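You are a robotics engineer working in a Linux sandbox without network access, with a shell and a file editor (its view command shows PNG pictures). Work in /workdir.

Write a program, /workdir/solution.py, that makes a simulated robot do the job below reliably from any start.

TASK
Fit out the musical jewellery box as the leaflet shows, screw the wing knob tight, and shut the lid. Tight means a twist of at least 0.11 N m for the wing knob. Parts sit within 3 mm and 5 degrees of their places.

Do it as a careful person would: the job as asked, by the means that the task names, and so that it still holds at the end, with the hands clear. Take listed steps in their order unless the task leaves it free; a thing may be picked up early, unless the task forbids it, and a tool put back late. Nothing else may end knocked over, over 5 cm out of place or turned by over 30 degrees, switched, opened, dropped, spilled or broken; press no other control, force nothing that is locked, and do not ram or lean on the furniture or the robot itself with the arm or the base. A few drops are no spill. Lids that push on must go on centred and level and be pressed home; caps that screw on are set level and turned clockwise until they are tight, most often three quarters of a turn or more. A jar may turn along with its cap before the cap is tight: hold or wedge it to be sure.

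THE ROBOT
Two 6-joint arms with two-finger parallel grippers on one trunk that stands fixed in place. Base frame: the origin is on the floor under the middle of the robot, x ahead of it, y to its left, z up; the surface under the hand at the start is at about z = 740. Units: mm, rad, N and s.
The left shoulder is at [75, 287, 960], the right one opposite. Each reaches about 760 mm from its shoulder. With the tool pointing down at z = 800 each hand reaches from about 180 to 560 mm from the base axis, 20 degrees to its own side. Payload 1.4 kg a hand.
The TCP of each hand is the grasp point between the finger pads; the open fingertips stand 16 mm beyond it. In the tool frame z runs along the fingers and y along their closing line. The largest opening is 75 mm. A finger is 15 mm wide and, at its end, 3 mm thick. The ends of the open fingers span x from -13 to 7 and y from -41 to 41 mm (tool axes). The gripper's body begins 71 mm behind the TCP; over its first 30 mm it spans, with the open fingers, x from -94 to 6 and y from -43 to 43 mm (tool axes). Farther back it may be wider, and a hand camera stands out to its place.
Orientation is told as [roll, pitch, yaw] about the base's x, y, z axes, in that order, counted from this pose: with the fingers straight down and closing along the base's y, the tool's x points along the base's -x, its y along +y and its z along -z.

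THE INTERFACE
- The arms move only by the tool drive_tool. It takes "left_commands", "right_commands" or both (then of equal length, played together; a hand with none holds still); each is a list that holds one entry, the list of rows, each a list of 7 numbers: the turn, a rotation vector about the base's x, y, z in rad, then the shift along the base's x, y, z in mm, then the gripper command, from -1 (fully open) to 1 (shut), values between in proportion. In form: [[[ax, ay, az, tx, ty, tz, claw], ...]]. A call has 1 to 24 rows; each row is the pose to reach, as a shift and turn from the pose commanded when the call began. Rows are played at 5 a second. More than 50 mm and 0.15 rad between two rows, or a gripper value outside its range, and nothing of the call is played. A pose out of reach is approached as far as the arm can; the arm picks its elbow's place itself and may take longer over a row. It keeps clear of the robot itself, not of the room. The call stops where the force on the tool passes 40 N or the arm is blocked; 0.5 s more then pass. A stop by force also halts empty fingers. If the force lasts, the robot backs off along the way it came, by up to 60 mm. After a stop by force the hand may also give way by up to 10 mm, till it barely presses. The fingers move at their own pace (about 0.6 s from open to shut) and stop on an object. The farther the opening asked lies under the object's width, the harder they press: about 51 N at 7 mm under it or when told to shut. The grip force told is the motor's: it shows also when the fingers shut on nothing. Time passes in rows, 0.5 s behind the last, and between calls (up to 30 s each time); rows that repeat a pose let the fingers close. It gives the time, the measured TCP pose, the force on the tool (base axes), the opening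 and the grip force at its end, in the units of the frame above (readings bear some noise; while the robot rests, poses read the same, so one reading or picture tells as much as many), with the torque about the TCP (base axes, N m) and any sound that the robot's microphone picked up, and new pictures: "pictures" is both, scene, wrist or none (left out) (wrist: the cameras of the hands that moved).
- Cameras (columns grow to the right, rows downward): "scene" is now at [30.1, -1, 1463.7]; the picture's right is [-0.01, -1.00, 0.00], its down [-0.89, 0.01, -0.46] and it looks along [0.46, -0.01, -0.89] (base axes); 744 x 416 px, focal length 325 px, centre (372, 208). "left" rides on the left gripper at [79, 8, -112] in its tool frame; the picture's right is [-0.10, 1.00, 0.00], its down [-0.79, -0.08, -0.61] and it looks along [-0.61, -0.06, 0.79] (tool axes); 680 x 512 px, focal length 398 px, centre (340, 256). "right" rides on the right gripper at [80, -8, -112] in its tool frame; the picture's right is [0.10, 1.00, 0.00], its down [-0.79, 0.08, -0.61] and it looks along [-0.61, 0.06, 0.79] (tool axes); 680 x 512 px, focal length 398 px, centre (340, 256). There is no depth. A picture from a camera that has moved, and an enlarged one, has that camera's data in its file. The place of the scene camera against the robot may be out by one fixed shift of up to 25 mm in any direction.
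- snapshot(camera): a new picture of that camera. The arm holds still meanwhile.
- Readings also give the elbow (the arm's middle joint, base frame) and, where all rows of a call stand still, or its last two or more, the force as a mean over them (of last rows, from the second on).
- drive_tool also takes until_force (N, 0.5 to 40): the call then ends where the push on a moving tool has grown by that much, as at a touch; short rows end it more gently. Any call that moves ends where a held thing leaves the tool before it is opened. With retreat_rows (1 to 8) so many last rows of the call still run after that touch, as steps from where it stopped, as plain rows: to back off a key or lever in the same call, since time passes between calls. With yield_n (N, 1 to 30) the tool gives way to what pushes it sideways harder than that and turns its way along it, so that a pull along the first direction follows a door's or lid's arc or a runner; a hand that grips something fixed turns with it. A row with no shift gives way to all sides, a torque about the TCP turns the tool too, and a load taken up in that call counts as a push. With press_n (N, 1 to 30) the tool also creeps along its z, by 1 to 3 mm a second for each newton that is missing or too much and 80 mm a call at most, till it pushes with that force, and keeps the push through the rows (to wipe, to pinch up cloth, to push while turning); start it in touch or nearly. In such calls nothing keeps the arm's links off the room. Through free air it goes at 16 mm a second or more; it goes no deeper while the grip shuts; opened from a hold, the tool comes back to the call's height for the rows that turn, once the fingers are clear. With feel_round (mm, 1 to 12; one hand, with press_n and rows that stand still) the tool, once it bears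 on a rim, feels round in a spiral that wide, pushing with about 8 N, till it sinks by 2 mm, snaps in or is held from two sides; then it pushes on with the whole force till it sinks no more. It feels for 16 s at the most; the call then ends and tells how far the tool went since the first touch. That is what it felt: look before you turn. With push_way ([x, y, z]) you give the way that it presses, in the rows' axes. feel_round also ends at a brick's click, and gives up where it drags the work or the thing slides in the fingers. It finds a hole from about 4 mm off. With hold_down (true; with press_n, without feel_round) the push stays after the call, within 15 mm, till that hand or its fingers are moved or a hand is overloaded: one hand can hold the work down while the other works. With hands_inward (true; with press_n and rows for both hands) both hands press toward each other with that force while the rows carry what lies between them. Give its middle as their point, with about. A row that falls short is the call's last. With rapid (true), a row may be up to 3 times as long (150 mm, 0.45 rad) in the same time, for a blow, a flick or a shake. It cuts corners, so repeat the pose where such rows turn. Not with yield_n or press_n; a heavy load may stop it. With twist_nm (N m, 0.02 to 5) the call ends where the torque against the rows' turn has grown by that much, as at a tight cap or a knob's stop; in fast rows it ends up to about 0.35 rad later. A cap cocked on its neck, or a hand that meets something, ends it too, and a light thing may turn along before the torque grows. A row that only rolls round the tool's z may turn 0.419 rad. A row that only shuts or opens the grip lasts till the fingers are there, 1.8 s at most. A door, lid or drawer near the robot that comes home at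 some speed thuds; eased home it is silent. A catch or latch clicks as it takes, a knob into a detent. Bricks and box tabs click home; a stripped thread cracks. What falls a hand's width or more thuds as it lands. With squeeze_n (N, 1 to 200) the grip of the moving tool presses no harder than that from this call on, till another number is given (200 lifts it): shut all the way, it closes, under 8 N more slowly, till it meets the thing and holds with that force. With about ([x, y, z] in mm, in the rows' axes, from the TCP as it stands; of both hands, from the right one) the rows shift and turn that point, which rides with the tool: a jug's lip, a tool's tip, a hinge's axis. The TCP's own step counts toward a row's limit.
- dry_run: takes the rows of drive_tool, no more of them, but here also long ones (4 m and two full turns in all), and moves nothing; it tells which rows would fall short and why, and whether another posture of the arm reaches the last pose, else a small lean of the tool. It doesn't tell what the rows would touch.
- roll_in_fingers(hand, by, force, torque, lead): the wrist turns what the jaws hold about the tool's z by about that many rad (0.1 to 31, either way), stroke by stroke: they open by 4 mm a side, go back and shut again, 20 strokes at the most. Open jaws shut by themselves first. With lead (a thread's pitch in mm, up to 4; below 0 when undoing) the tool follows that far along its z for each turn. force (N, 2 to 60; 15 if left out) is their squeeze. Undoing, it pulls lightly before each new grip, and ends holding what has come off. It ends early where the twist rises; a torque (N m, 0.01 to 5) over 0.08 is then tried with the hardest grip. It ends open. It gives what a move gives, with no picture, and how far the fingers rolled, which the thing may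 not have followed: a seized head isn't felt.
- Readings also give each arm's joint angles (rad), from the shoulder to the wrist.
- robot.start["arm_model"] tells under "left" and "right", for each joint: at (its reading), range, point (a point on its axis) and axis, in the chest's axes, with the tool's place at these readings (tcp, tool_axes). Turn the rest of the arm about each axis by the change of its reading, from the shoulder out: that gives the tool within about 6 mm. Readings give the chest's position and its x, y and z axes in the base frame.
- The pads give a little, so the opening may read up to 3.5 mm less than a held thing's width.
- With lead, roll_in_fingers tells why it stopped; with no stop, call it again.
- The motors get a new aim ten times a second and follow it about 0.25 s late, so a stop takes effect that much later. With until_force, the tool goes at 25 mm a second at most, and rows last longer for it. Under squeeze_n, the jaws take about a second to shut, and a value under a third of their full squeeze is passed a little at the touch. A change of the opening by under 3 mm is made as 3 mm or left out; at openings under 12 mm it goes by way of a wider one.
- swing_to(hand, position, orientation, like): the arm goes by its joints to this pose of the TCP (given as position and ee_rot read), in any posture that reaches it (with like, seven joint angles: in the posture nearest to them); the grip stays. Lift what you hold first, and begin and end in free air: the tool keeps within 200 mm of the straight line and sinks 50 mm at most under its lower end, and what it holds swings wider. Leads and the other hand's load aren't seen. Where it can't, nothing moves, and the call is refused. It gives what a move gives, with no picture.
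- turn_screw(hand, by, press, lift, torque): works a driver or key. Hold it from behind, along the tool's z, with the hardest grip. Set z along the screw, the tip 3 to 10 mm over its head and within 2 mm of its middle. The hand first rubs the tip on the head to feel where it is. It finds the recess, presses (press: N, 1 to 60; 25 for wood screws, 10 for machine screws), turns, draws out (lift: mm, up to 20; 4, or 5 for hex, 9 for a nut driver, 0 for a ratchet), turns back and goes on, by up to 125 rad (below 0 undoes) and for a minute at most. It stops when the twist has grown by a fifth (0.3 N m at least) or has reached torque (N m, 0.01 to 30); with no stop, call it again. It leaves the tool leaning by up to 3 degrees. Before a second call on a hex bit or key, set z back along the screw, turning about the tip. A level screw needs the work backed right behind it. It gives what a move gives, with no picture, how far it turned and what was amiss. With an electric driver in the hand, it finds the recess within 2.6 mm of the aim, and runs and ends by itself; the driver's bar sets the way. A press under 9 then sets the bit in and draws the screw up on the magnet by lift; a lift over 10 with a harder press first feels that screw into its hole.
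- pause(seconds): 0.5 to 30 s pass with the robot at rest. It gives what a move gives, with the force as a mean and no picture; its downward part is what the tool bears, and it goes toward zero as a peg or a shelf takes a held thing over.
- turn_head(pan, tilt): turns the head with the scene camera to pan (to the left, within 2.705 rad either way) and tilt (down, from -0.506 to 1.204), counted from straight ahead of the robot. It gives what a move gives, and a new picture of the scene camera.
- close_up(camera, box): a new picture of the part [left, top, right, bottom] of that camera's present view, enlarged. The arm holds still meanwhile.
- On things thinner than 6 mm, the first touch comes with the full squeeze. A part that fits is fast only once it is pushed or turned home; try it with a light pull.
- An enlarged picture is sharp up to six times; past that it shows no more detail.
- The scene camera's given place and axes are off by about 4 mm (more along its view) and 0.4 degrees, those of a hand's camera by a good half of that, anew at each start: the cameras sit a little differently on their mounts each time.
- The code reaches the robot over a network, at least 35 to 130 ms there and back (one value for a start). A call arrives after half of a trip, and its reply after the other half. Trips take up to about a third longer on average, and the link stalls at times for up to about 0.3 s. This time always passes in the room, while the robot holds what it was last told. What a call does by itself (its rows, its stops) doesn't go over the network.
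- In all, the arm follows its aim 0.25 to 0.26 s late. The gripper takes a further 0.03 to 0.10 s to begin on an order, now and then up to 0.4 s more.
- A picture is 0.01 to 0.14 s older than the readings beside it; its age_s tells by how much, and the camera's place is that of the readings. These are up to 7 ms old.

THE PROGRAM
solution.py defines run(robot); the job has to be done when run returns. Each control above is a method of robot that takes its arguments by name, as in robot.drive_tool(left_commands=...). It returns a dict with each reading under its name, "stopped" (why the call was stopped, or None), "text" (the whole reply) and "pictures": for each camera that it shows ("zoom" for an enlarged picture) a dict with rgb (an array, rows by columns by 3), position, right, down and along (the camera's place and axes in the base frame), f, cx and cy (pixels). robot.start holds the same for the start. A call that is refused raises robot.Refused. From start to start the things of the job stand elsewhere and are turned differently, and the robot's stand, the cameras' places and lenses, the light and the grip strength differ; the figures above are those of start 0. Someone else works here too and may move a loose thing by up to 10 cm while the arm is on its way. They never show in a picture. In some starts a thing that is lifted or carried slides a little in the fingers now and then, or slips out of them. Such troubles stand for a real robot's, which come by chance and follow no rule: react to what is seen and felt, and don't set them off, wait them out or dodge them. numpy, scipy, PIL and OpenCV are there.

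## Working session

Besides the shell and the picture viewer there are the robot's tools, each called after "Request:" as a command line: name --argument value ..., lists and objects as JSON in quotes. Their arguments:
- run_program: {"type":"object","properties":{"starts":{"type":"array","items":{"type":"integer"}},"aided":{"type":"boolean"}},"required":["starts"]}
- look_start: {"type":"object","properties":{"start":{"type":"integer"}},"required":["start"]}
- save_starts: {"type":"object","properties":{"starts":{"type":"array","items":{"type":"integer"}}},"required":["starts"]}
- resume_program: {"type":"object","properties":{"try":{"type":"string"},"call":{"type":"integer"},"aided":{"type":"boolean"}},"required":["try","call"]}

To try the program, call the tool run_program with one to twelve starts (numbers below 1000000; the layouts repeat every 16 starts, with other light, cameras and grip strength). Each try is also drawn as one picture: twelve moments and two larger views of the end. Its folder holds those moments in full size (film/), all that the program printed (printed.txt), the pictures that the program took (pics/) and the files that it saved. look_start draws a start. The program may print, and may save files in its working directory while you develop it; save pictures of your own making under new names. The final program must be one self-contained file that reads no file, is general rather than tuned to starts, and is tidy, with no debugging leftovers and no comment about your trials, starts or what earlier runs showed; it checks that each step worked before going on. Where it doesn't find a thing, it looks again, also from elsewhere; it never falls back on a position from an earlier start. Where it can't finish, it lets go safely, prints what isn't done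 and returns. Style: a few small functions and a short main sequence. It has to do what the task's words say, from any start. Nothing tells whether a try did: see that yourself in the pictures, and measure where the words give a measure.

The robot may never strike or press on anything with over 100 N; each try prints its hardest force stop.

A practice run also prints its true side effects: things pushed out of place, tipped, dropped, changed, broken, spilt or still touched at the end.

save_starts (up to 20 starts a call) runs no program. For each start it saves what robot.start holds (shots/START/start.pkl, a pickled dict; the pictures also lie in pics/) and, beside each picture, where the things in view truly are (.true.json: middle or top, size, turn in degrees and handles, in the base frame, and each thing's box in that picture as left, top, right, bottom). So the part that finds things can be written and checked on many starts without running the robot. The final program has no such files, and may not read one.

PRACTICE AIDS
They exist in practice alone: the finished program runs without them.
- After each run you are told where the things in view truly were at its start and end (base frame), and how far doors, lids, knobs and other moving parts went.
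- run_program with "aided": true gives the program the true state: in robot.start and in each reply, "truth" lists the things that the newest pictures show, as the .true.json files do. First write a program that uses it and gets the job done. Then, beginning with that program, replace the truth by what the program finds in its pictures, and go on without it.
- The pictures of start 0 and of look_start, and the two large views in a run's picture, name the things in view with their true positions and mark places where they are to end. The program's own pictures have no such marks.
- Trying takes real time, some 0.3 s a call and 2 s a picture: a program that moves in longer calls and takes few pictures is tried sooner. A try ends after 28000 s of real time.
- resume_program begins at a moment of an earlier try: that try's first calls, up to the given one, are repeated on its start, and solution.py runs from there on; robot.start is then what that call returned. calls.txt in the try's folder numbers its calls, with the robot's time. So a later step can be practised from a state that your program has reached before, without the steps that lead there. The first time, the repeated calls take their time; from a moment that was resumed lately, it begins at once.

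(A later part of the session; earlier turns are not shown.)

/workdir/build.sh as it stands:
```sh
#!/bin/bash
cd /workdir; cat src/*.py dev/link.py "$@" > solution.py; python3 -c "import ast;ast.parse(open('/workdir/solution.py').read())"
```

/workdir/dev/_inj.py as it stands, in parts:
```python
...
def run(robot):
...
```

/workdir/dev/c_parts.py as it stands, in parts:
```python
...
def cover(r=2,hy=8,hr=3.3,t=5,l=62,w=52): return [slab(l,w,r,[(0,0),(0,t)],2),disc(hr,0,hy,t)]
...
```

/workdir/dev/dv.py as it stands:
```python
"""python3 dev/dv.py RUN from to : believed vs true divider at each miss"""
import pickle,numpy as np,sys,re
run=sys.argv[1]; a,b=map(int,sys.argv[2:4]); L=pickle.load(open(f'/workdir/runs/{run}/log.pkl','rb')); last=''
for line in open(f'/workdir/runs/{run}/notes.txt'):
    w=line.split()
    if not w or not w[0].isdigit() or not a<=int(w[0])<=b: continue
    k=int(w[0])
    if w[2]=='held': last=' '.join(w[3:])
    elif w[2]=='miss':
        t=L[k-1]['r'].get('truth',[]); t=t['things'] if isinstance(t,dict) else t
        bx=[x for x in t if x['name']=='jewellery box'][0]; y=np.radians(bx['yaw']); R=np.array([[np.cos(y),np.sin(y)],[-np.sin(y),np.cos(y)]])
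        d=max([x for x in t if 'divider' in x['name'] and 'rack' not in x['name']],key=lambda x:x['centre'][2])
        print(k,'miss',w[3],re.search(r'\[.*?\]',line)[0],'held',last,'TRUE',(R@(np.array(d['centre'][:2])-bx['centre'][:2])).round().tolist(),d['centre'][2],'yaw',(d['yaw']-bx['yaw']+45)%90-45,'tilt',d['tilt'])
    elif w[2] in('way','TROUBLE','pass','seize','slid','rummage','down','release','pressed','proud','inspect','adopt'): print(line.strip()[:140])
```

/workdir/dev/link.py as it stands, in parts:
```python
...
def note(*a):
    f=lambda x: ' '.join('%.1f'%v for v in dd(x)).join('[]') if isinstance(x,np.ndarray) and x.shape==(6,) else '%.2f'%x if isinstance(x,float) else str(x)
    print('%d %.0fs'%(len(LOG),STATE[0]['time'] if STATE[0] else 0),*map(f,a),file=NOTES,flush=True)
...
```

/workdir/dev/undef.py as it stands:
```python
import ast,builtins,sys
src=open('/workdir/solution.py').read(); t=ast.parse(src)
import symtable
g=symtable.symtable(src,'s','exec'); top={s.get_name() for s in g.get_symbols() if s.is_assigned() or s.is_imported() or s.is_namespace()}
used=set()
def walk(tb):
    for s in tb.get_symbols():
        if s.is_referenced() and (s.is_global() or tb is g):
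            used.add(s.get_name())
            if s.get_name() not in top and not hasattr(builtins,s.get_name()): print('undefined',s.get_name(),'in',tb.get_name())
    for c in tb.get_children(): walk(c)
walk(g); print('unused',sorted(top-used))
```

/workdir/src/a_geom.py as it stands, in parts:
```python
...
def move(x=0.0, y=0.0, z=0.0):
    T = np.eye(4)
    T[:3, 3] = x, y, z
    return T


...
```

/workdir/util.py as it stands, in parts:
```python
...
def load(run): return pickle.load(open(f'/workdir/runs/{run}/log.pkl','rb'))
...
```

```bash
cd /workdir; for s in 1 3; do echo == $s; awk '/STEP fit the cover/{f=1} f' runs/054_start$s/notes.txt | grep -v "sight\|aims\|CHECK" | tail -22 | cut -c1-190; done; echo; awk '/STEP fit the movement/{f=1} /STEP fit the cover/{f=0} f' runs/054_start1/notes.txt | grep "TRUTH\|inspect\|release"|cut -c1-190;  awk '/STEP fit the movement/{f=1} /STEP fit the cover/{f=0} f' runs/054_start3/notes.txt | grep "TRUTH\|inspect\|release"|cut -c1-190
```

```text
== 1
522 803s STEP fit the cover
522 803s way cover 5.47 [('left', 0, 62, 75, 0), ('left', 0, 62, 75, 0)]
536 828s seize 61.50 62
539 832s held 0.80 [0.5 -0.1 -0.1 -0.2 0.1 0.2]
539 832s way cover 5.32 [('left', False, 62, 0, 0), ('left', 0, 62, 75, 0)]
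541 836s held 0.89 [0.3 -0.1 0.0 -0.2 0.0 0.1]
550 848s peck [4.6 -4.0 11.1 -1.0 -1.3 -0.0] [-0.6 -0.6 -0.0 -0.2 0.1 -0.0] 6.70 [-0.11, -0.11, -0.02]
554 853s way cover 3.07 [('right', 20, 62, 75, 0), ('right', 20, 62, 75, 3)]
575 884s peck [3.6 4.2 12.0 0.8 -0.7 -0.0] [0.3 0.6 0.6 -0.2 0.2 0.1] 5.00 [0.09, 0.12, 0.02]
581 890s seize 61.20 62
584 894s held 0.89 [1.0 0.0 0.0 -0.2 0.1 0.2]
584 894s way cover 2.15 [('right', False, 62, 0, 0), ('right', 20, 62, 75, 3)]
587 900s held 0.87 [1.3 0.0 -0.6 -0.2 -0.2 0.2]
590 904s held 0.86 [1.3 0.1 -0.6 -0.4 0.2 0.0]
594 910s peck [4.2 1.6 10.3 0.2 -0.4 0.1] [-1.9 -0.9 -8.7 -0.7 1.7 0.1] 2.20 [0.05, 0.01, 0.02]
595 911s down 0 [-1.5 -0.6 3.2 -0.3 0.5 0.0] [0.1, 0.09, 0.06]
597 912s held 0.84 [1.6 0.1 -1.2 -0.4 -0.4 0.1]
597 912s release [-2.2 -0.4 3.5 -0.2 -0.1 0.1]
602 918s inspect cover 0.83 [-1.3 -0.5 1.3 -0.2 2.9 0.0]
602 918s proud 2.65
603 918s TRUTH movement cover [-0. 28. 33.] 0 {'tilt': 4, 'foot_top_z': [769.0, 777.0]}
== 3
350 540s way cover 3.45 [('right', False, 52.4, 0, 0), ('right', 17, 52.4, 68.4, 4)]
353 546s held 0.81 [-2.7 0.1 0.3 0.3 -3.4 -0.0]
356 550s held 0.81 [-2.4 0.0 0.1 0.2 -2.8 0.0]
361 557s peck [4.7 2.1 9.7 0.7 -1.9 0.1] [-3.2 -0.3 -8.2 -0.2 0.8 0.2] 1.60 [-0.02, -0.03, 0.04]
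362 558s down 0 [-1.5 -0.2 3.7 -0.1 0.4 0.1] [-0.05, 0.0, 0.03]
364 559s held 0.80 [-2.3 0.2 -0.0 0.1 -2.9 0.1]
364 559s release [-1.2 -0.4 3.8 -0.2 0.3 -0.1]
369 565s inspect cover 0.80 [-1.0 -0.6 2.1 -3.4 -0.4 -0.1]
369 565s proud 4.05
370 565s TRUTH movement cover [ 1.5 28.  33. ] 0 {'tilt': 3, 'foot_top_z': [769.0, 777.0]}
370 565s pressed [-1.1  -0.31  3.15]
381 586s touch [ 0.25 -1.72  0.13] [0.4, 0.6, 3.8]
383 589s rubbed [ 0.07 -0.64  3.17] [3.5, 0.1, 5.8]
389 598s inspect cover 0.77 [-1.1 -0.3 2.4 -3.0 -0.7 0.1]
389 598s proud 3.75
390 598s TRUTH movement cover [ 1.5 28.  33. ] 0 {'tilt': 3, 'foot_top_z': [769.0, 777.0]}
390 598s pressed [-1.19  0.    3.25]
401 619s touch [0.23 0.81 0.18] [0.7, 0.6, 4.2]
403 622s rubbed [0.3  0.15 3.03] [2.9, 0.8, 6.2]
409 631s inspect cover 0.79 [-1.2 -0.2 2.6 -3.0 -0.7 0.1]
409 631s proud 3.44
410 631s TRUTH movement cover [ 1.5 28.  33. ] 0 {'tilt': 3, 'foot_top_z': [769.0, 777.0]}

516 796s release [-0.4 -0.4 0.2 0.0 -0.2 -0.0]
521 803s inspect movement 0.70 [-0.9 -0.4 0.5 0.2 0.0 -0.1]
522 803s TRUTH music movement [ 0. 29. 23.] 0 {'tilt': 0, 'foot_top_z': [746.0, 781.0]}
172 246s TRUTH lid [180.0] [([352.0, -190.0, 757.0], -87.0)]
254 382s release [-0.1 0.0 0.4 0.1 -0.2 0.0]
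259 388s inspect movement 0.67 [-0.4 -0.2 0.7 -0.3 -0.1 0.0]
260 388s TRUTH music movement [ 0.5 29.  23. ] 0 {'tilt': 0, 'foot_top_z': [746.0, 781.0]}
```

```bash
cd /workdir; grep -h "TRUTH movement cover" runs/05[0-4]*/notes.txt runs/04[5-9]*/notes.txt | cut -c1-200 | tail -40; python3 - <<'E'
import pickle,glob
for r in ('054_start1','054_start3','054_start0','054_start7'):
    L=pickle.load(open(f'/workdir/runs/{r}/log.pkl','rb'))
    for l in L[::-1]:
        t=l['r'].get('truth'); t=t['things'] if isinstance(t,dict) else t
        x=[a for a in t or [] if a['name'] in('movement cover','music movement','jewellery box')]
        if len(x)==3: print(r,[{k:v for k,v in a.items() if k not in('box','name')} for a in x]); break
E
```

```text
624 975s TRUTH movement cover [-2. 30. 31.] 0 {'tilt': 0, 'foot_top_z': [769.0, 774.0]}
603 918s TRUTH movement cover [-0. 28. 33.] 0 {'tilt': 4, 'foot_top_z': [769.0, 777.0]}
358 590s TRUTH movement cover [-0. 30. 31.] 1 {'tilt': 0, 'foot_top_z': [769.0, 774.0]}
370 565s TRUTH movement cover [ 1.5 28.  33. ] 0 {'tilt': 3, 'foot_top_z': [769.0, 777.0]}
390 598s TRUTH movement cover [ 1.5 28.  33. ] 0 {'tilt': 3, 'foot_top_z': [769.0, 777.0]}
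410 631s TRUTH movement cover [ 1.5 28.  33. ] 0 {'tilt': 3, 'foot_top_z': [769.0, 777.0]}
774 1076s TRUTH movement cover [-2.  29.2 31. ] -1 {'tilt': 0, 'foot_top_z': [769.0, 774.0]}
485 839s TRUTH movement cover [-1.4 30.1 31. ] 0 {'tilt': 0, 'foot_top_z': [769.0, 774.0]}
506 868s TRUTH movement cover [-1.4 30.1 31. ] 0 {'tilt': 0, 'foot_top_z': [769.0, 774.0]}
530 900s TRUTH movement cover [-1.4 30.1 31. ] 0 {'tilt': 0, 'foot_top_z': [769.0, 774.0]}
275 425s TRUTH movement cover [ 0. 28. 31.] 0 {'tilt': 0, 'foot_top_z': [769.0, 774.0]}
237 359s TRUTH movement cover [ 2.  29.9 33. ] 2 {'tilt': 3, 'foot_top_z': [769.0, 777.0]}
248 378s TRUTH movement cover [ 1. 30. 33.] 2 {'tilt': 3, 'foot_top_z': [769.0, 777.0]}
260 397s TRUTH movement cover [ 1. 30. 33.] 2 {'tilt': 3, 'foot_top_z': [769.0, 777.0]}
403 555s TRUTH movement cover [ 2.1 29.1 31. ] 1 {'tilt': 0, 'foot_top_z': [769.0, 774.0]}
229 375s TRUTH movement cover [-1.4 28.2 31. ] 0 {'tilt': 0, 'foot_top_z': [769.0, 774.0]}
263 387s TRUTH movement cover [ 2.  27.9 31. ] 0 {'tilt': 0, 'foot_top_z': [769.0, 774.0]}
307 433s TRUTH movement cover [-1.4 28.2 31. ] -1 {'tilt': 0, 'foot_top_z': [769.0, 774.0]}
299 426s TRUTH movement cover [ 0. 28. 31.] 0 {'tilt': 0, 'foot_top_z': [769.0, 774.0]}
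343 544s TRUTH movement cover [-0.7 30.6 31. ] -1 {'tilt': 0, 'foot_top_z': [769.0, 774.0]}
353 519s TRUTH movement cover [-0.5 30.  31. ] 1 {'tilt': 0, 'foot_top_z': [769.0, 774.0]}
315 459s TRUTH movement cover [ 1. 29. 31.] 0 {'tilt': 0, 'foot_top_z': [769.0, 774.0]}
314 481s TRUTH movement cover [ 1.3 31.  33. ] 0 {'tilt': 3, 'foot_top_z': [769.0, 777.0]}
326 500s TRUTH movement cover [ 1.3 31.  33. ] 0 {'tilt': 3, 'foot_top_z': [769.0, 777.0]}
371 484s TRUTH movement cover [-2.  28.2 31. ] 0 {'tilt': 0, 'foot_top_z': [769.0, 774.0]}
054_start1 [{'centre': [398.0, -146.0, 757.0], 'size': [224.0, 134.0, 34.0], 'yaw': -88.0, 'tilt': 0, 'foot_top_z': [740.0, 774.0]}, {'centre': [427.0, -145.0, 763.0], 'size': [56.0, 44.0, 35.0], 'yaw': -88.0, 'tilt': 0, 'foot_top_z': [746.0, 781.0]}, {'centre': [426.0, -145.0, 773.0], 'size': [62.0, 52.0, 5.0], 'yaw': -88.0, 'tilt': 4, 'foot_top_z': [769.0, 777.0]}]
054_start3 [{'centre': [353.0, -190.0, 757.0], 'size': [224.0, 134.0, 34.0], 'yaw': -87.0, 'tilt': 0, 'foot_top_z': [740.0, 774.0]}, {'centre': [382.0, -189.0, 763.0], 'size': [56.0, 44.0, 35.0], 'yaw': -87.0, 'tilt': 0, 'foot_top_z': [746.0, 781.0]}, {'centre': [381.0, -190.0, 773.0], 'size': [62.0, 52.0, 5.0], 'yaw': -87.0, 'tilt': 3, 'foot_top_z': [769.0, 777.0]}]
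054_start0 [{'centre': [433.0, -49.0, 757.0], 'size': [224.0, 134.0, 34.0], 'yaw': -90.0, 'tilt': 0, 'foot_top_z': [740.0, 774.0]}, {'centre': [462.0, -49.0, 763.0], 'size': [56.0, 44.0, 35.0], 'yaw': -89.0, 'tilt': 0, 'foot_top_z': [746.0, 781.0]}, {'centre': [463.0, -47.0, 771.0], 'size': [62.0, 52.0, 5.0], 'yaw': -90.0, 'tilt': 0, 'foot_top_z': [769.0, 774.0]}]
054_start7 [{'centre': [427.0, -8.0, 757.0], 'size': [224.0, 134.0, 34.0], 'yaw': -86.0, 'tilt': 0, 'foot_top_z': [740.0, 774.0]}, {'centre': [457.0, -6.0, 763.0], 'size': [56.0, 44.0, 35.0], 'yaw': -85.0, 'tilt': 0, 'foot_top_z': [746.0, 781.0]}, {'centre': [456.0, -4.0, 771.0], 'size': [62.0, 52.0, 5.0], 'yaw': -87.0, 'tilt': 0, 'foot_top_z': [769.0, 774.0]}]
```

```bash
cd /workdir; grep -l "TRUTH movement cover.*'tilt': [2-9]" runs/*/notes.txt; python3 - <<'E'
import pickle,glob,subprocess
fs=subprocess.run("grep -l \"TRUTH movement cover.*'tilt': [2-9]\" runs/*/notes.txt",shell=True,capture_output=True,text=True).stdout.split()
for f in fs:
    L=pickle.load(open(f.replace('notes.txt','log.pkl'),'rb')); print(f,len(L)); last=None
    for k,l in enumerate(L):
        t=l['r'].get('truth'); t=t['things'] if isinstance(t,dict) else t
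        x=[a for a in t or [] if a['name'] in('movement cover','wing knob') ]
        if len(x)==2 and abs(x[0]['centre'][0]-x[1]['centre'][0])<15 and abs(x[0]['centre'][1]-x[1]['centre'][1])<15:
            s=[(a['name'][-5:],a['centre'][2],a['tilt']) for a in x]
            if s!=last: print('  ',k,s)
            last=s
E
ls runs/054_start3 | grep -v "fit\|stray"; ls runs/054_start3/fit3[67]*
```

```text
runs/039_start20/notes.txt
runs/046_start65/notes.txt
runs/049_start118/notes.txt
runs/054_start1/notes.txt
runs/054_start3/notes.txt
runs/039_start20/notes.txt 691
   363 [('cover', 773.0, 3), (' knob', 865.0, 1)]
   364 [('cover', 773.0, 3), (' knob', 838.0, 1)]
   366 [('cover', 773.0, 3), (' knob', 805.0, 1)]
   367 [('cover', 773.0, 3), (' knob', 806.0, 1)]
   368 [('cover', 773.0, 3), (' knob', 793.0, 1)]
   369 [('cover', 773.0, 3), (' knob', 792.0, 1)]
   371 [('cover', 773.0, 3), (' knob', 790.0, 1)]
   372 [('cover', 773.0, 3), (' knob', 800.0, 1)]
   373 [('cover', 773.0, 3), (' knob', 798.0, 1)]
   374 [('cover', 773.0, 3), (' knob', 799.0, 1)]
   375 [('cover', 773.0, 3), (' knob', 797.0, 1)]
   377 [('cover', 773.0, 3), (' knob', 795.0, 0)]
   378 [('cover', 773.0, 3), (' knob', 800.0, 1)]
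   379 [('cover', 773.0, 3), (' knob', 799.0, 1)]
   380 [('cover', 773.0, 3), (' knob', 796.0, 1)]
   381 [('cover', 773.0, 3), (' knob', 794.0, 1)]
   405 [('cover', 771.0, 0), (' knob', 780.0, 90)]
runs/046_start65/notes.txt 979
   294 [('cover', 773.0, 3), (' knob', 860.0, 4)]
   295 [('cover', 773.0, 3), (' knob', 863.0, 0)]
   296 [('cover', 773.0, 3), (' knob', 838.0, 0)]
   298 [('cover', 773.0, 3), (' knob', 831.0, 0)]
   299 [('cover', 773.0, 3), (' knob', 806.0, 0)]
   300 [('cover', 773.0, 3), (' knob', 805.0, 0)]
   301 [('cover', 773.0, 3), (' knob', 804.0, 1)]
   303 [('cover', 773.0, 3), (' knob', 794.0, 1)]
   304 [('cover', 773.0, 3), (' knob', 797.0, 1)]
   305 [('cover', 773.0, 3), (' knob', 799.0, 1)]
   306 [('cover', 773.0, 3), (' knob', 794.0, 1)]
   307 [('cover', 773.0, 3), (' knob', 798.0, 1)]
   308 [('cover', 773.0, 3), (' knob', 794.0, 1)]
   309 [('cover', 773.0, 3), (' knob', 799.0, 1)]
   312 [('cover', 773.0, 3), (' knob', 798.0, 1)]
   316 [('cover', 773.0, 3), (' knob', 794.0, 1)]
   317 [('cover', 773.0, 3), (' knob', 796.0, 1)]
   318 [('cover', 773.0, 3), (' knob', 799.0, 1)]
   321 [('cover', 773.0, 3), (' knob', 792.0, 1)]
   323 [('cover', 773.0, 3), (' knob', 791.0, 0)]
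   343 [('cover', 771.0, 0), (' knob', 791.0, 0)]
   346 [('cover', 772.0, 0), (' knob', 791.0, 0)]
   348 [('cover', 771.0, 0), (' knob', 791.0, 0)]
   367 [('cover', 772.0, 0), (' knob', 791.0, 0)]
   368 [('cover', 771.0, 0), (' knob', 791.0, 0)]
   369 [('cover', 771.0, 0), (' knob', 790.0, 0)]
   383 [('cover', 772.0, 0), (' knob', 790.0, 0)]
   384 [('cover', 771.0, 0), (' knob', 790.0, 0)]
   387 [('cover', 772.0, 0), (' knob', 790.0, 0)]
   389 [('cover', 771.0, 0), (' knob', 790.0, 0)]
   407 [('cover', 772.0, 0), (' knob', 790.0, 0)]
   408 [('cover', 771.0, 0), (' knob', 790.0, 0)]
   415 [('cover', 771.0, 0), (' knob', 789.0, 0)]
   427 [('cover', 772.0, 0), (' knob', 789.0, 0)]
   428 [('cover', 771.0, 0), (' knob', 789.0, 0)]
   443 [('cover', 772.0, 0), (' knob', 789.0, 0)]
   444 [('cover', 771.0, 0), (' knob', 789.0, 0)]
   445 [('cover', 772.0, 0), (' knob', 789.0, 0)]
   446 [('cover', 771.0, 0), (' knob', 789.0, 0)]
   447 [('cover', 772.0, 0), (' knob', 789.0, 0)]
   449 [('cover', 771.0, 0), (' knob', 789.0, 0)]
   463 [('cover', 772.0, 0), (' knob', 789.0, 0)]
   464 [('cover', 771.0, 0), (' knob', 789.0, 0)]
   468 [('cover', 772.0, 0), (' knob', 789.0, 0)]
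   469 [('cover', 771.0, 0), (' knob', 788.0, 0)]
   486 [('cover', 772.0, 0), (' knob', 788.0, 0)]
   487 [('cover', 771.0, 0), (' knob', 788.0, 0)]
   515 [('cover', 771.0, 0), (' knob', 787.0, 0)]
   523 [('cover', 772.0, 0), (' knob', 788.0, 0)]
   524 [('cover', 771.0, 0), (' knob', 787.0, 0)]
   527 [('cover', 772.0, 0), (' knob', 787.0, 0)]
   529 [('cover', 771.0, 0), (' knob', 787.0, 0)]
   546 [('cover', 772.0, 0), (' knob', 787.0, 0)]
   547 [('cover', 771.0, 0), (' knob', 787.0, 0)]
   563 [('cover', 772.0, 1), (' knob', 787.0, 1)]
   566 [('cover', 771.0, 0), (' knob', 787.0, 0)]
   581 [('cover', 772.0, 1), (' knob', 787.0, 1)]
   582 [('cover', 771.0, 0), (' knob', 787.0, 0)]
   585 [('cover', 772.0, 2), (' knob', 788.0, 2)]
   587 [('cover', 771.0, 0), (' knob', 787.0, 0)]
   593 [('cover', 772.0, 1), (' knob', 787.0, 1)]
   594 [('cover', 772.0, 0), (' knob', 787.0, 0)]
   595 [('cover', 771.0, 0), (' knob', 787.0, 0)]
   611 [('cover', 772.0, 1), (' knob', 787.0, 1)]
   613 [('cover', 771.0, 0), (' knob', 787.0, 0)]
runs/049_start118/notes.txt 1180
   404 [('cover', 773.0, 3), (' knob', 863.0, 0)]
   405 [('cover', 773.0, 3), (' knob', 839.0, 1)]
   407 [('cover', 773.0, 3), (' knob', 824.0, 1)]
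   408 [('cover', 773.0, 3), (' knob', 807.0, 0)]
   410 [('cover', 773.0, 3), (' knob', 805.0, 1)]
   417 [('cover', 773.0, 3), (' knob', 794.0, 0)]
   419 [('cover', 773.0, 3), (' knob', 798.0, 1)]
   420 [('cover', 773.0, 3), (' knob', 797.0, 0)]
   431 [('cover', 772.0, 1), (' knob', 792.0, 1)]
   433 [('cover', 772.0, 1), (' knob', 792.0, 2)]
   437 [('cover', 771.0, 0), (' knob', 791.0, 0)]
   462 [('cover', 772.0, 1), (' knob', 791.0, 1)]
   463 [('cover', 772.0, 2), (' knob', 791.0, 2)]
   464 [('cover', 773.0, 3), (' knob', 792.0, 3)]
   465 [('cover', 773.0, 4), (' knob', 792.0, 4)]
   467 [('cover', 771.0, 0), (' knob', 791.0, 0)]
   476 [('cover', 772.0, 0), (' knob', 791.0, 0)]
   478 [('cover', 771.0, 0), (' knob', 791.0, 0)]
   482 [('cover', 772.0, 1), (' knob', 791.0, 1)]
   483 [('cover', 772.0, 2), (' knob', 791.0, 2)]
   484 [('cover', 772.0, 3), (' knob', 791.0, 3)]
   485 [('cover', 773.0, 3), (' knob', 791.0, 3)]
   487 [('cover', 771.0, 0), (' knob', 790.0, 0)]
   497 [('cover', 772.0, 0), (' knob', 790.0, 0)]
   498 [('cover', 771.0, 0), (' knob', 790.0, 0)]
   504 [('cover', 772.0, 2), (' knob', 791.0, 2)]
   505 [('cover', 773.0, 4), (' knob', 791.0, 4)]
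   507 [('cover', 771.0, 0), (' knob', 790.0, 0)]
   517 [('cover', 772.0, 0), (' knob', 790.0, 0)]
   518 [('cover', 771.0, 0), (' knob', 790.0, 0)]
   522 [('cover', 772.0, 0), (' knob', 790.0, 0)]
   523 [('cover', 772.0, 2), (' knob', 790.0, 2)]
   524 [('cover', 773.0, 3), (' knob', 790.0, 3)]
   525 [('cover', 773.0, 4), (' knob', 791.0, 4)]
   527 [('cover', 771.0, 0), (' knob', 790.0, 0)]
   535 [('cover', 772.0, 0), (' knob', 790.0, 0)]
   538 [('cover', 771.0, 0), (' knob', 790.0, 0)]
   539 [('cover', 771.0, 0), (' knob', 789.0, 0)]
   542 [('cover', 772.0, 0), (' knob', 789.0, 0)]
   543 [('cover', 772.0, 1), (' knob', 789.0, 1)]
   544 [('cover', 772.0, 2), (' knob', 790.0, 2)]
   545 [('cover', 773.0, 3), (' knob', 790.0, 3)]
   546 [('cover', 772.0, 3), (' knob', 790.0, 3)]
   547 [('cover', 771.0, 0), (' knob', 789.0, 0)]
   563 [('cover', 772.0, 0), (' knob', 789.0, 0)]
   564 [('cover', 772.0, 1), (' knob', 789.0, 1)]
   565 [('cover', 772.0, 2), (' knob', 789.0, 2)]
   567 [('cover', 771.0, 0), (' knob', 789.0, 0)]
   575 [('cover', 772.0, 0), (' knob', 789.0, 0)]
   576 [('cover', 771.0, 0), (' knob', 789.0, 0)]
   577 [('cover', 772.0, 0), (' knob', 789.0, 0)]
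   578 [('cover', 771.0, 0), (' knob', 789.0, 0)]
   582 [('cover', 772.0, 0), (' knob', 789.0, 0)]
   583 [('cover', 772.0, 1), (' knob', 789.0, 1)]
   584 [('cover', 772.0, 2), (' knob', 789.0, 2)]
   585 [('cover', 773.0, 3), (' knob', 789.0, 3)]
   587 [('cover', 771.0, 0), (' knob', 788.0, 0)]
   602 [('cover', 772.0, 2), (' knob', 789.0, 2)]
   604 [('cover', 773.0, 3), (' knob', 789.0, 3)]
   605 [('cover', 773.0, 5), (' knob', 789.0, 5)]
   607 [('cover', 771.0, 0), (' knob', 788.0, 0)]
   615 [('cover', 772.0, 0), (' knob', 788.0, 0)]
   616 [('cover', 771.0, 0), (' knob', 788.0, 0)]
   621 [('cover', 772.0, 0), (' knob', 788.0, 0)]
   622 [('cover', 773.0, 3), (' knob', 788.0, 3)]
   623 [('cover', 773.0, 4), (' knob', 789.0, 4)]
   624 [('cover', 774.0, 5), (' knob', 789.0, 5)]
   625 [('cover', 774.0, 6), (' knob', 789.0, 6)]
   627 [('cover', 771.0, 0), (' knob', 788.0, 0)]
   629 [('cover', 772.0, 0), (' knob', 788.0, 0)]
   630 [('cover', 771.0, 0), (' knob', 788.0, 0)]
   635 [('cover', 772.0, 0), (' knob', 788.0, 0)]
   636 [('cover', 771.0, 0), (' knob', 788.0, 0)]
   639 [('cover', 771.0, 0), (' knob', 787.0, 0)]
   641 [('cover', 772.0, 0), (' knob', 788.0, 0)]
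   642 [('cover', 772.0, 0), (' knob', 787.0, 0)]
   643 [('cover', 772.0, 3), (' knob', 788.0, 3)]
   644 [('cover', 773.0, 4), (' knob', 788.0, 4)]
   645 [('cover', 774.0, 6), (' knob', 788.0, 6)]
   647 [('cover', 771.0, 0), (' knob', 787.0, 0)]
   649 [('cover', 772.0, 0), (' knob', 787.0, 0)]
   650 [('cover', 771.0, 0), (' knob', 787.0, 0)]
   661 [('cover', 772.0, 0), (' knob', 787.0, 0)]
   662 [('cover', 772.0, 2), (' knob', 787.0, 2)]
   663 [('cover', 773.0, 3), (' knob', 788.0, 3)]
   664 [('cover', 773.0, 5), (' knob', 788.0, 5)]
   665 [('cover', 774.0, 6), (' knob', 788.0, 6)]
   667 [('cover', 771.0, 0), (' knob', 787.0, 0)]
   681 [('cover', 772.0, 1), (' knob', 787.0, 1)]
   683 [('cover', 771.0, 0), (' knob', 787.0, 0)]
   690 [('cover', 772.0, 2), (' knob', 787.0, 2)]
   691 [('cover', 773.0, 3), (' knob', 788.0, 3)]
   692 [('cover', 773.0, 3), (' knob', 787.0, 3)]
   693 [('cover', 771.0, 0), (' knob', 787.0, 0)]
   849 [('cover', 772.0, 2), (' knob', 787.0, 2)]
   856 [('cover', 771.0, 0), (' knob', 787.0, 0)]
runs/054_start1/notes.txt 605
runs/054_start3/notes.txt 412
calls.txt
ck.pkl
film
film.png
log.pkl
notes.txt
pics
printed.txt
solution.py
runs/054_start3/fit364_75.jpg
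runs/054_start3/fit364_76.jpg
runs/054_start3/fit369_77.jpg
runs/054_start3/fit369_78.jpg
runs/054_start3/fit374_79.jpg
```

```bash
cd /workdir; cat > dev/_s2.py <<'E'
TRIES=3
RNG=np.random.default_rng(0); ERR={}
_enter=enter
def enter(bench,hand,seat,misses):
    e=ERR.setdefault(id(hand.load),float(RNG.choice([-4,-3,3,4])))
    note('FORCED',e); return _enter(bench,hand,seat@move(e),misses)
def script(robot,rng,todo):
    global RNG; RNG=rng
    return todo[:3],{}
E
./build.sh dev/_inj.py dev/_s2.py; python3 dev/undef.py
```

```text
undefined BLOB in run
undefined FIRST in run
unused ['TAG', 'TRUTH', 'run', 'sys']
```

Request:
run_program --starts '[5,7,0,10,14,3]' --aided true

```text
start 5: the program ran to its end; ended at 351 s after 262 calls; force stops 0; side effects: none; picture: runs/055_start5/film.png
truly, at the start (base frame, mm): jewellery box middle [362.0, -155.0, 757.0], turned -80.0 degrees; long divider middle [279.0, 104.0, 761.0], turned -24.0 degrees; short divider middle [260.0, 63.0, 761.0], turned -24.0 degrees; short divider middle [242.0, 22.0, 761.0], turned -24.0 degrees; music movement middle [203.0, -537.0, 757.0], turned -107.0 degrees; movement cover middle [227.0, 229.0, 756.0], turned -2.0 degrees; ring roll middle [311.0, -351.0, 757.0], turned 53.0 degrees; ring roll middle [277.0, -488.0, 757.0], turned 50.0 degrees; ring roll middle [182.0, -360.0, 757.0], turned 114.0 degrees; watch pillow middle [407.0, -359.0, 757.0], turned 96.0 degrees; watch pillow middle [192.0, -282.0, 757.0], turned -106.0 degrees; earring pad middle [389.0, -470.0, 755.0], turned 57.0 degrees; wing knob middle [419.0, 143.0, 746.0], turned -164.0 degrees; divider rack middle [260.0, 63.0, 748.0], turned -114.0 degrees; parts rest middle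 [252.0, 228.0, 747.0], turned -2.0 degrees; jewellery box glass lid middle [495.0, -131.0, 753.0], turned to 180.0 degrees (shut 0.0, open 180.0)
truly, at the end (base frame, mm): jewellery box middle [362.0, -155.0, 757.0], turned -80.0 degrees; long divider middle [362.0, -155.0, 759.0], turned -80.0 degrees; short divider middle [356.0, -121.0, 759.0], turned 10.0 degrees; short divider middle [368.0, -189.0, 759.0], turned 10.0 degrees; music movement middle [203.0, -537.0, 757.0], turned -107.0 degrees; movement cover middle [227.0, 229.0, 756.0], turned -2.0 degrees; ring roll middle [311.0, -351.0, 757.0], turned 53.0 degrees; ring roll middle [277.0, -488.0, 757.0], turned 50.0 degrees; ring roll middle [182.0, -360.0, 757.0], turned 114.0 degrees; watch pillow middle [407.0, -359.0, 757.0], turned 96.0 degrees; watch pillow middle [192.0, -282.0, 757.0], turned -106.0 degrees; earring pad middle [389.0, -470.0, 755.0], turned 57.0 degrees; wing knob middle [419.0, 143.0, 746.0], turned -164.0 degrees; card drawer middle [288.0, 515.0, 755.0], turned -94.0 degrees; card drawer middle [288.0, 404.0, 755.0], turned -87.0 degrees; ring pad middle [420.0, 515.0, 751.0], turned -93.0 degrees
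truly, parts that move: jewellery box glass lid turns from 0 (shut) to 180 (open) degrees: 180 at the start, 180 to 180 on the way, 180 at the end
drops {}
left: []

start 7: the program ran to its end; ended at 338 s after 243 calls; force stops 0; side effects: none; picture: runs/055_start7/film.png
truly, at the start (base frame, mm): jewellery box middle [430.0, -10.0, 757.0], turned -86.0 degrees; long divider middle [468.0, 270.0, 761.0], turned 0.0 degrees; short divider middle [468.0, 225.0, 761.0], turned 0.0 degrees; short divider middle [468.0, 180.0, 761.0], turned 0.0 degrees; music movement middle [595.0, -284.0, 757.0], turned -109.0 degrees; movement cover middle [383.0, 375.0, 756.0], turned -7.0 degrees; ring roll middle [296.0, -321.0, 757.0], turned -96.0 degrees; ring roll middle [391.0, -344.0, 757.0], turned 70.0 degrees; ring roll middle [339.0, -407.0, 757.0], turned 95.0 degrees; watch pillow middle [446.0, -223.0, 757.0], turned 60.0 degrees; watch pillow middle [557.0, -182.0, 757.0], turned 126.0 degrees; earring pad middle [543.0, -386.0, 755.0], turned 3.0 degrees; wing knob middle [565.0, 194.0, 746.0], turned -104.0 degrees; card drawer middle [388.0, 554.0, 755.0], turned -87.0 degrees; parts rest middle [408.0, 372.0, 747.0], turned -7.0 degrees; card drawer middle [388.0, 665.0, 755.0], turned -94.0 degrees
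truly, at the end (base frame, mm): jewellery box middle [429.0, -10.0, 757.0], turned -86.0 degrees; long divider middle [429.0, -10.0, 759.0], turned -86.0 degrees; short divider middle [427.0, 25.0, 759.0], turned 3.0 degrees; short divider middle [431.0, -44.0, 759.0], turned 4.0 degrees; music movement middle [595.0, -284.0, 757.0], turned -109.0 degrees; movement cover middle [383.0, 375.0, 756.0], turned -7.0 degrees; ring roll middle [296.0, -321.0, 757.0], turned -96.0 degrees; ring roll middle [391.0, -344.0, 757.0], turned 70.0 degrees; ring roll middle [339.0, -407.0, 757.0], turned 95.0 degrees; watch pillow middle [446.0, -223.0, 757.0], turned 60.0 degrees; watch pillow middle [557.0, -182.0, 757.0], turned 126.0 degrees; earring pad middle [543.0, -386.0, 755.0], turned 3.0 degrees; wing knob middle [565.0, 194.0, 746.0], turned -104.0 degrees; card drawer middle [388.0, 554.0, 755.0], turned -87.0 degrees; card drawer middle [388.0, 665.0, 755.0], turned -94.0 degrees; parts rest middle [408.0, 372.0, 747.0], turned -7.0 degrees
truly, parts that move: jewellery box glass lid turns from 0 (shut) to 180 (open) degrees: 180 at the start, 180 to 180 on the way, 180 at the end
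drops {}
left: []

start 0: the program ran to its end; ended at 344 s after 240 calls; force stops 0; side effects: none; picture: runs/055_start0/film.png
truly, at the start (base frame, mm): jewellery box middle [440.0, -55.0, 757.0], turned -90.0 degrees; long divider middle [332.0, 202.0, 761.0], turned 15.0 degrees; short divider middle [344.0, 158.0, 761.0], turned 15.0 degrees; short divider middle [355.0, 115.0, 761.0], turned 15.0 degrees; music movement middle [434.0, -292.0, 757.0], turned 152.0 degrees; movement cover middle [355.0, 349.0, 756.0], turned -22.0 degrees; ring roll middle [604.0, -331.0, 757.0], turned -26.0 degrees; ring roll middle [295.0, -402.0, 757.0], turned -42.0 degrees; ring roll middle [615.0, -398.0, 757.0], turned -105.0 degrees; watch pillow middle [287.0, -101.0, 757.0], turned -46.0 degrees; watch pillow middle [425.0, -212.0, 757.0], turned 14.0 degrees; earring pad middle [579.0, -244.0, 755.0], turned -44.0 degrees; divider rack middle [344.0, 158.0, 748.0], turned -75.0 degrees; jewellery box glass lid middle [575.0, -55.0, 753.0], turned to 180.0 degrees (shut 0.0, open 180.0); parts rest middle [378.0, 339.0, 747.0], turned -22.0 degrees
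truly, at the end (base frame, mm): jewellery box middle [440.0, -55.0, 757.0], turned -90.0 degrees; long divider middle [440.0, -55.0, 759.0], turned -90.0 degrees; short divider middle [440.0, -20.0, 759.0], turned 0.0 degrees; short divider middle [440.0, -90.0, 759.0], turned 0.0 degrees; music movement middle [434.0, -292.0, 757.0], turned 152.0 degrees; movement cover middle [355.0, 349.0, 756.0], turned -22.0 degrees; ring roll middle [604.0, -331.0, 757.0], turned -26.0 degrees; ring roll middle [295.0, -402.0, 757.0], turned -42.0 degrees; ring roll middle [615.0, -398.0, 757.0], turned -105.0 degrees; watch pillow middle [287.0, -101.0, 757.0], turned -46.0 degrees; watch pillow middle [425.0, -212.0, 757.0], turned 14.0 degrees; earring pad middle [579.0, -244.0, 755.0], turned -44.0 degrees; wing knob middle [509.0, 225.0, 746.0], turned 23.0 degrees; card drawer middle [388.0, 504.0, 755.0], turned -87.0 degrees; card drawer middle [388.0, 615.0, 755.0], turned -94.0 degrees; parts rest middle [378.0, 339.0, 747.0], turned -22.0 degrees
truly, parts that move: jewellery box glass lid turns from 0 (shut) to 180 (open) degrees: 180 at the start, 180 to 180 on the way, 180 at the end
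drops {}
left: []

start 10: the program ran to its end; ended at 386 s after 279 calls; force stops 0; side effects: none; picture: runs/055_start10/film.png
truly, at the start (base frame, mm): jewellery box middle [316.0, -39.0, 757.0], turned -101.0 degrees; long divider middle [285.0, 227.0, 761.0], turned -1.0 degrees; short divider middle [284.0, 182.0, 761.0], turned -1.0 degrees; short divider middle [284.0, 137.0, 761.0], turned -1.0 degrees; music movement middle [226.0, -424.0, 757.0], turned 99.0 degrees; movement cover middle [409.0, 320.0, 756.0], turned 7.0 degrees; ring roll middle [609.0, -361.0, 757.0], turned 96.0 degrees; ring roll middle [320.0, -242.0, 757.0], turned -105.0 degrees; ring roll middle [298.0, -312.0, 757.0], turned 92.0 degrees; watch pillow middle [455.0, -255.0, 757.0], turned -102.0 degrees; watch pillow middle [474.0, -364.0, 757.0], turned -90.0 degrees; earring pad middle [320.0, -434.0, 755.0], turned -94.0 degrees; wing knob middle [229.0, 392.0, 746.0], turned 61.0 degrees; divider rack middle [284.0, 182.0, 748.0], turned -91.0 degrees; jewellery box glass lid middle [448.0, -65.0, 753.0], turned to 180.0 degrees (shut 0.0, open 180.0); parts rest middle [434.0, 323.0, 747.0], turned 7.0 degrees
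truly, at the end (base frame, mm): jewellery box middle [316.0, -39.0, 757.0], turned -101.0 degrees; long divider middle [316.0, -39.0, 759.0], turned -101.0 degrees; short divider middle [323.0, -5.0, 759.0], turned -11.0 degrees; short divider middle [309.0, -73.0, 759.0], turned -11.0 degrees; music movement middle [226.0, -424.0, 757.0], turned 99.0 degrees; movement cover middle [409.0, 320.0, 756.0], turned 7.0 degrees; ring roll middle [609.0, -361.0, 757.0], turned 96.0 degrees; ring roll middle [320.0, -242.0, 757.0], turned -105.0 degrees; ring roll middle [298.0, -312.0, 757.0], turned 92.0 degrees; watch pillow middle [455.0, -255.0, 757.0], turned -102.0 degrees; watch pillow middle [474.0, -364.0, 757.0], turned -90.0 degrees; earring pad middle [320.0, -434.0, 755.0], turned -94.0 degrees; wing knob middle [229.0, 392.0, 746.0], turned 61.0 degrees; card drawer middle [288.0, 504.0, 755.0], turned -87.0 degrees; card drawer middle [288.0, 615.0, 755.0], turned -94.0 degrees; brooch pad middle [420.0, 505.0, 751.0], turned -87.0 degrees
truly, parts that move: jewellery box glass lid turns from 0 (shut) to 180 (open) degrees: 180 at the start, 180 to 180 on the way, 180 at the end
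drops {}
left: []

start 14: the program ran to its end; ended at 408 s after 285 calls; force stops 0; side effects: none; picture: runs/055_start14/film.png
truly, at the start (base frame, mm): jewellery box middle [459.0, -91.0, 757.0], turned -80.0 degrees; long divider middle [428.0, 180.0, 761.0], turned 7.0 degrees; short divider middle [434.0, 135.0, 761.0], turned 7.0 degrees; short divider middle [439.0, 91.0, 761.0], turned 7.0 degrees; music movement middle [312.0, -295.0, 757.0], turned 110.0 degrees; movement cover middle [441.0, 261.0, 756.0], turned 8.0 degrees; ring roll middle [316.0, -33.0, 757.0], turned 114.0 degrees; ring roll middle [613.0, -287.0, 757.0], turned -134.0 degrees; ring roll middle [495.0, -375.0, 757.0], turned -121.0 degrees; watch pillow middle [395.0, -451.0, 757.0], turned -98.0 degrees; watch pillow middle [416.0, -359.0, 757.0], turned -14.0 degrees; earring pad middle [680.0, -381.0, 755.0], turned 6.0 degrees; wing knob middle [292.0, 269.0, 746.0], turned -67.0 degrees; divider rack middle [434.0, 135.0, 748.0], turned -83.0 degrees; parts rest middle [466.0, 265.0, 747.0], turned 8.0 degrees; jewellery box glass lid middle [592.0, -68.0, 753.0], turned to 180.0 degrees (shut 0.0, open 180.0)
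truly, at the end (base frame, mm): jewellery box middle [459.0, -90.0, 757.0], turned -80.0 degrees; long divider middle [459.0, -90.0, 759.0], turned -80.0 degrees; short divider middle [453.0, -56.0, 759.0], turned 10.0 degrees; short divider middle [465.0, -124.0, 759.0], turned 9.0 degrees; music movement middle [312.0, -295.0, 757.0], turned 110.0 degrees; movement cover middle [441.0, 261.0, 756.0], turned 8.0 degrees; ring roll middle [316.0, -33.0, 757.0], turned 114.0 degrees; ring roll middle [613.0, -287.0, 757.0], turned -134.0 degrees; ring roll middle [495.0, -375.0, 757.0], turned -121.0 degrees; watch pillow middle [395.0, -451.0, 757.0], turned -98.0 degrees; watch pillow middle [416.0, -359.0, 757.0], turned -14.0 degrees; earring pad middle [680.0, -381.0, 755.0], turned 6.0 degrees; wing knob middle [292.0, 269.0, 746.0], turned -67.0 degrees; card drawer middle [388.0, 565.0, 755.0], turned -94.0 degrees; card drawer middle [388.0, 454.0, 755.0], turned -87.0 degrees; ring pad middle [520.0, 565.0, 751.0], turned -93.0 degrees
truly, parts that move: jewellery box glass lid turns from 0 (shut) to 180 (open) degrees: 180 at the start, 180 to 180 on the way, 180 at the end
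drops {}
left: []

start 3: the program ran to its end; ended at 339 s after 245 calls; force stops 0; side effects: none; picture: runs/055_start3/film.png
truly, at the start (base frame, mm): jewellery box middle [352.0, -190.0, 757.0], turned -87.0 degrees; long divider middle [472.0, 79.0, 761.0], turned 3.0 degrees; short divider middle [475.0, 34.0, 761.0], turned 3.0 degrees; short divider middle [477.0, -11.0, 761.0], turned 3.0 degrees; music movement middle [436.0, -489.0, 757.0], turned 10.0 degrees; movement cover middle [418.0, 152.0, 756.0], turned 1.0 degrees; ring roll middle [622.0, -441.0, 757.0], turned 99.0 degrees; ring roll middle [313.0, -488.0, 757.0], turned -127.0 degrees; ring roll middle [581.0, -538.0, 757.0], turned -83.0 degrees; watch pillow middle [525.0, -370.0, 757.0], turned -136.0 degrees; watch pillow middle [312.0, -383.0, 757.0], turned -133.0 degrees; earring pad middle [379.0, -578.0, 755.0], turned 140.0 degrees; wing knob middle [323.0, 96.0, 746.0], turned -159.0 degrees; divider rack middle [475.0, 34.0, 748.0], turned -87.0 degrees; parts rest middle [443.0, 152.0, 747.0], turned 1.0 degrees; jewellery box glass lid middle [487.0, -183.0, 753.0], turned to 180.0 degrees (shut 0.0, open 180.0)
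truly, at the end (base frame, mm): jewellery box middle [353.0, -190.0, 757.0], turned -87.0 degrees; long divider middle [352.0, -190.0, 759.0], turned 93.0 degrees; short divider middle [351.0, -155.0, 759.0], turned 3.0 degrees; short divider middle [354.0, -225.0, 759.0], turned 3.0 degrees; music movement middle [436.0, -489.0, 757.0], turned 10.0 degrees; movement cover middle [418.0, 152.0, 756.0], turned 1.0 degrees; ring roll middle [622.0, -441.0, 757.0], turned 99.0 degrees; ring roll middle [313.0, -488.0, 757.0], turned -127.0 degrees; ring roll middle [581.0, -538.0, 757.0], turned -83.0 degrees; watch pillow middle [525.0, -370.0, 757.0], turned -136.0 degrees; watch pillow middle [312.0, -383.0, 757.0], turned -133.0 degrees; earring pad middle [379.0, -578.0, 755.0], turned 140.0 degrees; wing knob middle [323.0, 96.0, 746.0], turned -159.0 degrees; card drawer middle [338.0, 466.0, 755.0], turned -94.0 degrees; card drawer middle [338.0, 355.0, 755.0], turned -87.0 degrees; drawer chest case middle [442.0, 635.0, 785.0], turned -90.0 degrees
truly, parts that move: jewellery box glass lid turns from 0 (shut) to 180 (open) degrees: 180 at the start, 180 to 180 on the way, 180 at the end
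drops {}
left: []
```

```bash
cd /workdir; for r in runs/055_start*; do echo -n "$r: "; awk '$3=="STEP"{if(n)printf "%s:%d ",e,p; p=0;n=1} $3=="FORCED"{e=$4} $3=="peck"{p++} $3=="TROUBLE"{printf "[T] "} END{print e":"p}' $r/notes.txt; done; python3 dev/dv.py 055_start14 0 200 | cut -c1-150 | head -30
```

```text
runs/055_start0: -3.00:1 -4.00:8 3.00:3
runs/055_start10: 3.00:2 3.00:7 -3.00:3
runs/055_start14: -4.00:3 -3.00:4 3.00:6
runs/055_start3: 4.00:4 4.00:4 4.00:5
runs/055_start5: 3.00:7 4.00:3 -3.00:3
runs/055_start7: 4.00:6 -3.00:3 -3.00:3
25 52s way long divider 4.43 [('left', 30, 5.1, 37.1, 0), ('left', 30, 5.1, 21.1, 0)]
39 77s seize 4.00 5.10
42 81s way long divider 3.54 [('left', False, 5.1, 0, 0), ('left', 30, 5.1, 21.1, 0)]
62 miss -1 [-0.21 -4.53  0.96] held 0.70 [-0.5 0.1 0.2 -0.4 0.1 0.3] TRUE [-5.0, -5.0] 787.0 yaw 0.0 tilt 0
77 miss -1 [-0.33  4.75  1.17] held 0.67 [-0.4 -0.0 0.0 -0.4 -0.3 0.5] TRUE [-4.0, 4.0] 788.0 yaw -1.0 tilt 1
94 145s down 0 [-1.3 0.3 2.9 -0.2 0.1 -0.2] [0.02, 0.01, -0.08]
95 147s down 3 [-1.7 1.6 -3.0 0.2 0.2 -0.0] [-0.13, -0.03, -0.06]
97 147s release [-0.5 0.9 0.1 0.2 0.6 0.0]
103 156s inspect long divider 0.74 [-0.8 -0.8 -1.2 -0.2 -0.5 0.3]
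103 156s proud -0.61
104 156s way short divider 2.62 [('right', 20, 5.1, 37.1, 0), ('right', 20, 5.1, 21.1, 0)]
121 186s seize 4.00 5.10
124 190s way short divider 1.90 [('right', False, 5.1, 0, 0), ('right', 20, 5.1, 21.1, 0)]
137 miss -1 [0.37 0.12 0.33] held 0.68 [-1.9 0.1 -0.5 0.5 0.1 0.2] TRUE [35.0, -5.0] 786.0 yaw 0.0 tilt 1
152 miss -1 [0.54 0.43 0.49] held 0.69 [-1.4 0.1 -0.5 0.5 0.1 0.0] TRUE [34.0, -4.0] 787.0 yaw 0.0 tilt 0
164 miss -1 [-0.71 -1.65  0.77] held 0.67 [-0.9 0.2 -0.5 0.5 0.1 -0.1] TRUE [36.0, -4.0] 788.0 yaw 0.0 tilt 1
172 250s down 0 [1.0 0.1 1.0 -0.0 -0.2 -0.1] [-0.03, 0.03, 0.02]
174 251s release [0.4 0.5 1.9 -0.2 0.1 0.3]
180 261s inspect short divider 0.81 [-0.1 -0.2 -0.1 -0.6 0.5 -0.6]
180 261s proud 0.49
181 261s way short divider 2.80 [('left', 20, 5.1, 37.1, 0), ('left', 20, 5.1, 21.1, 0)]
194 284s seize 4.00 5.10
197 288s way short divider 2.36 [('left', False, 5.1, 0, 0), ('left', 20, 5.1, 21.1, 0)]
```

```bash
cd /workdir; ./build.sh; mkdir -p old/src_056; cp src/* old/src_056/
```

```text
(no output)
```

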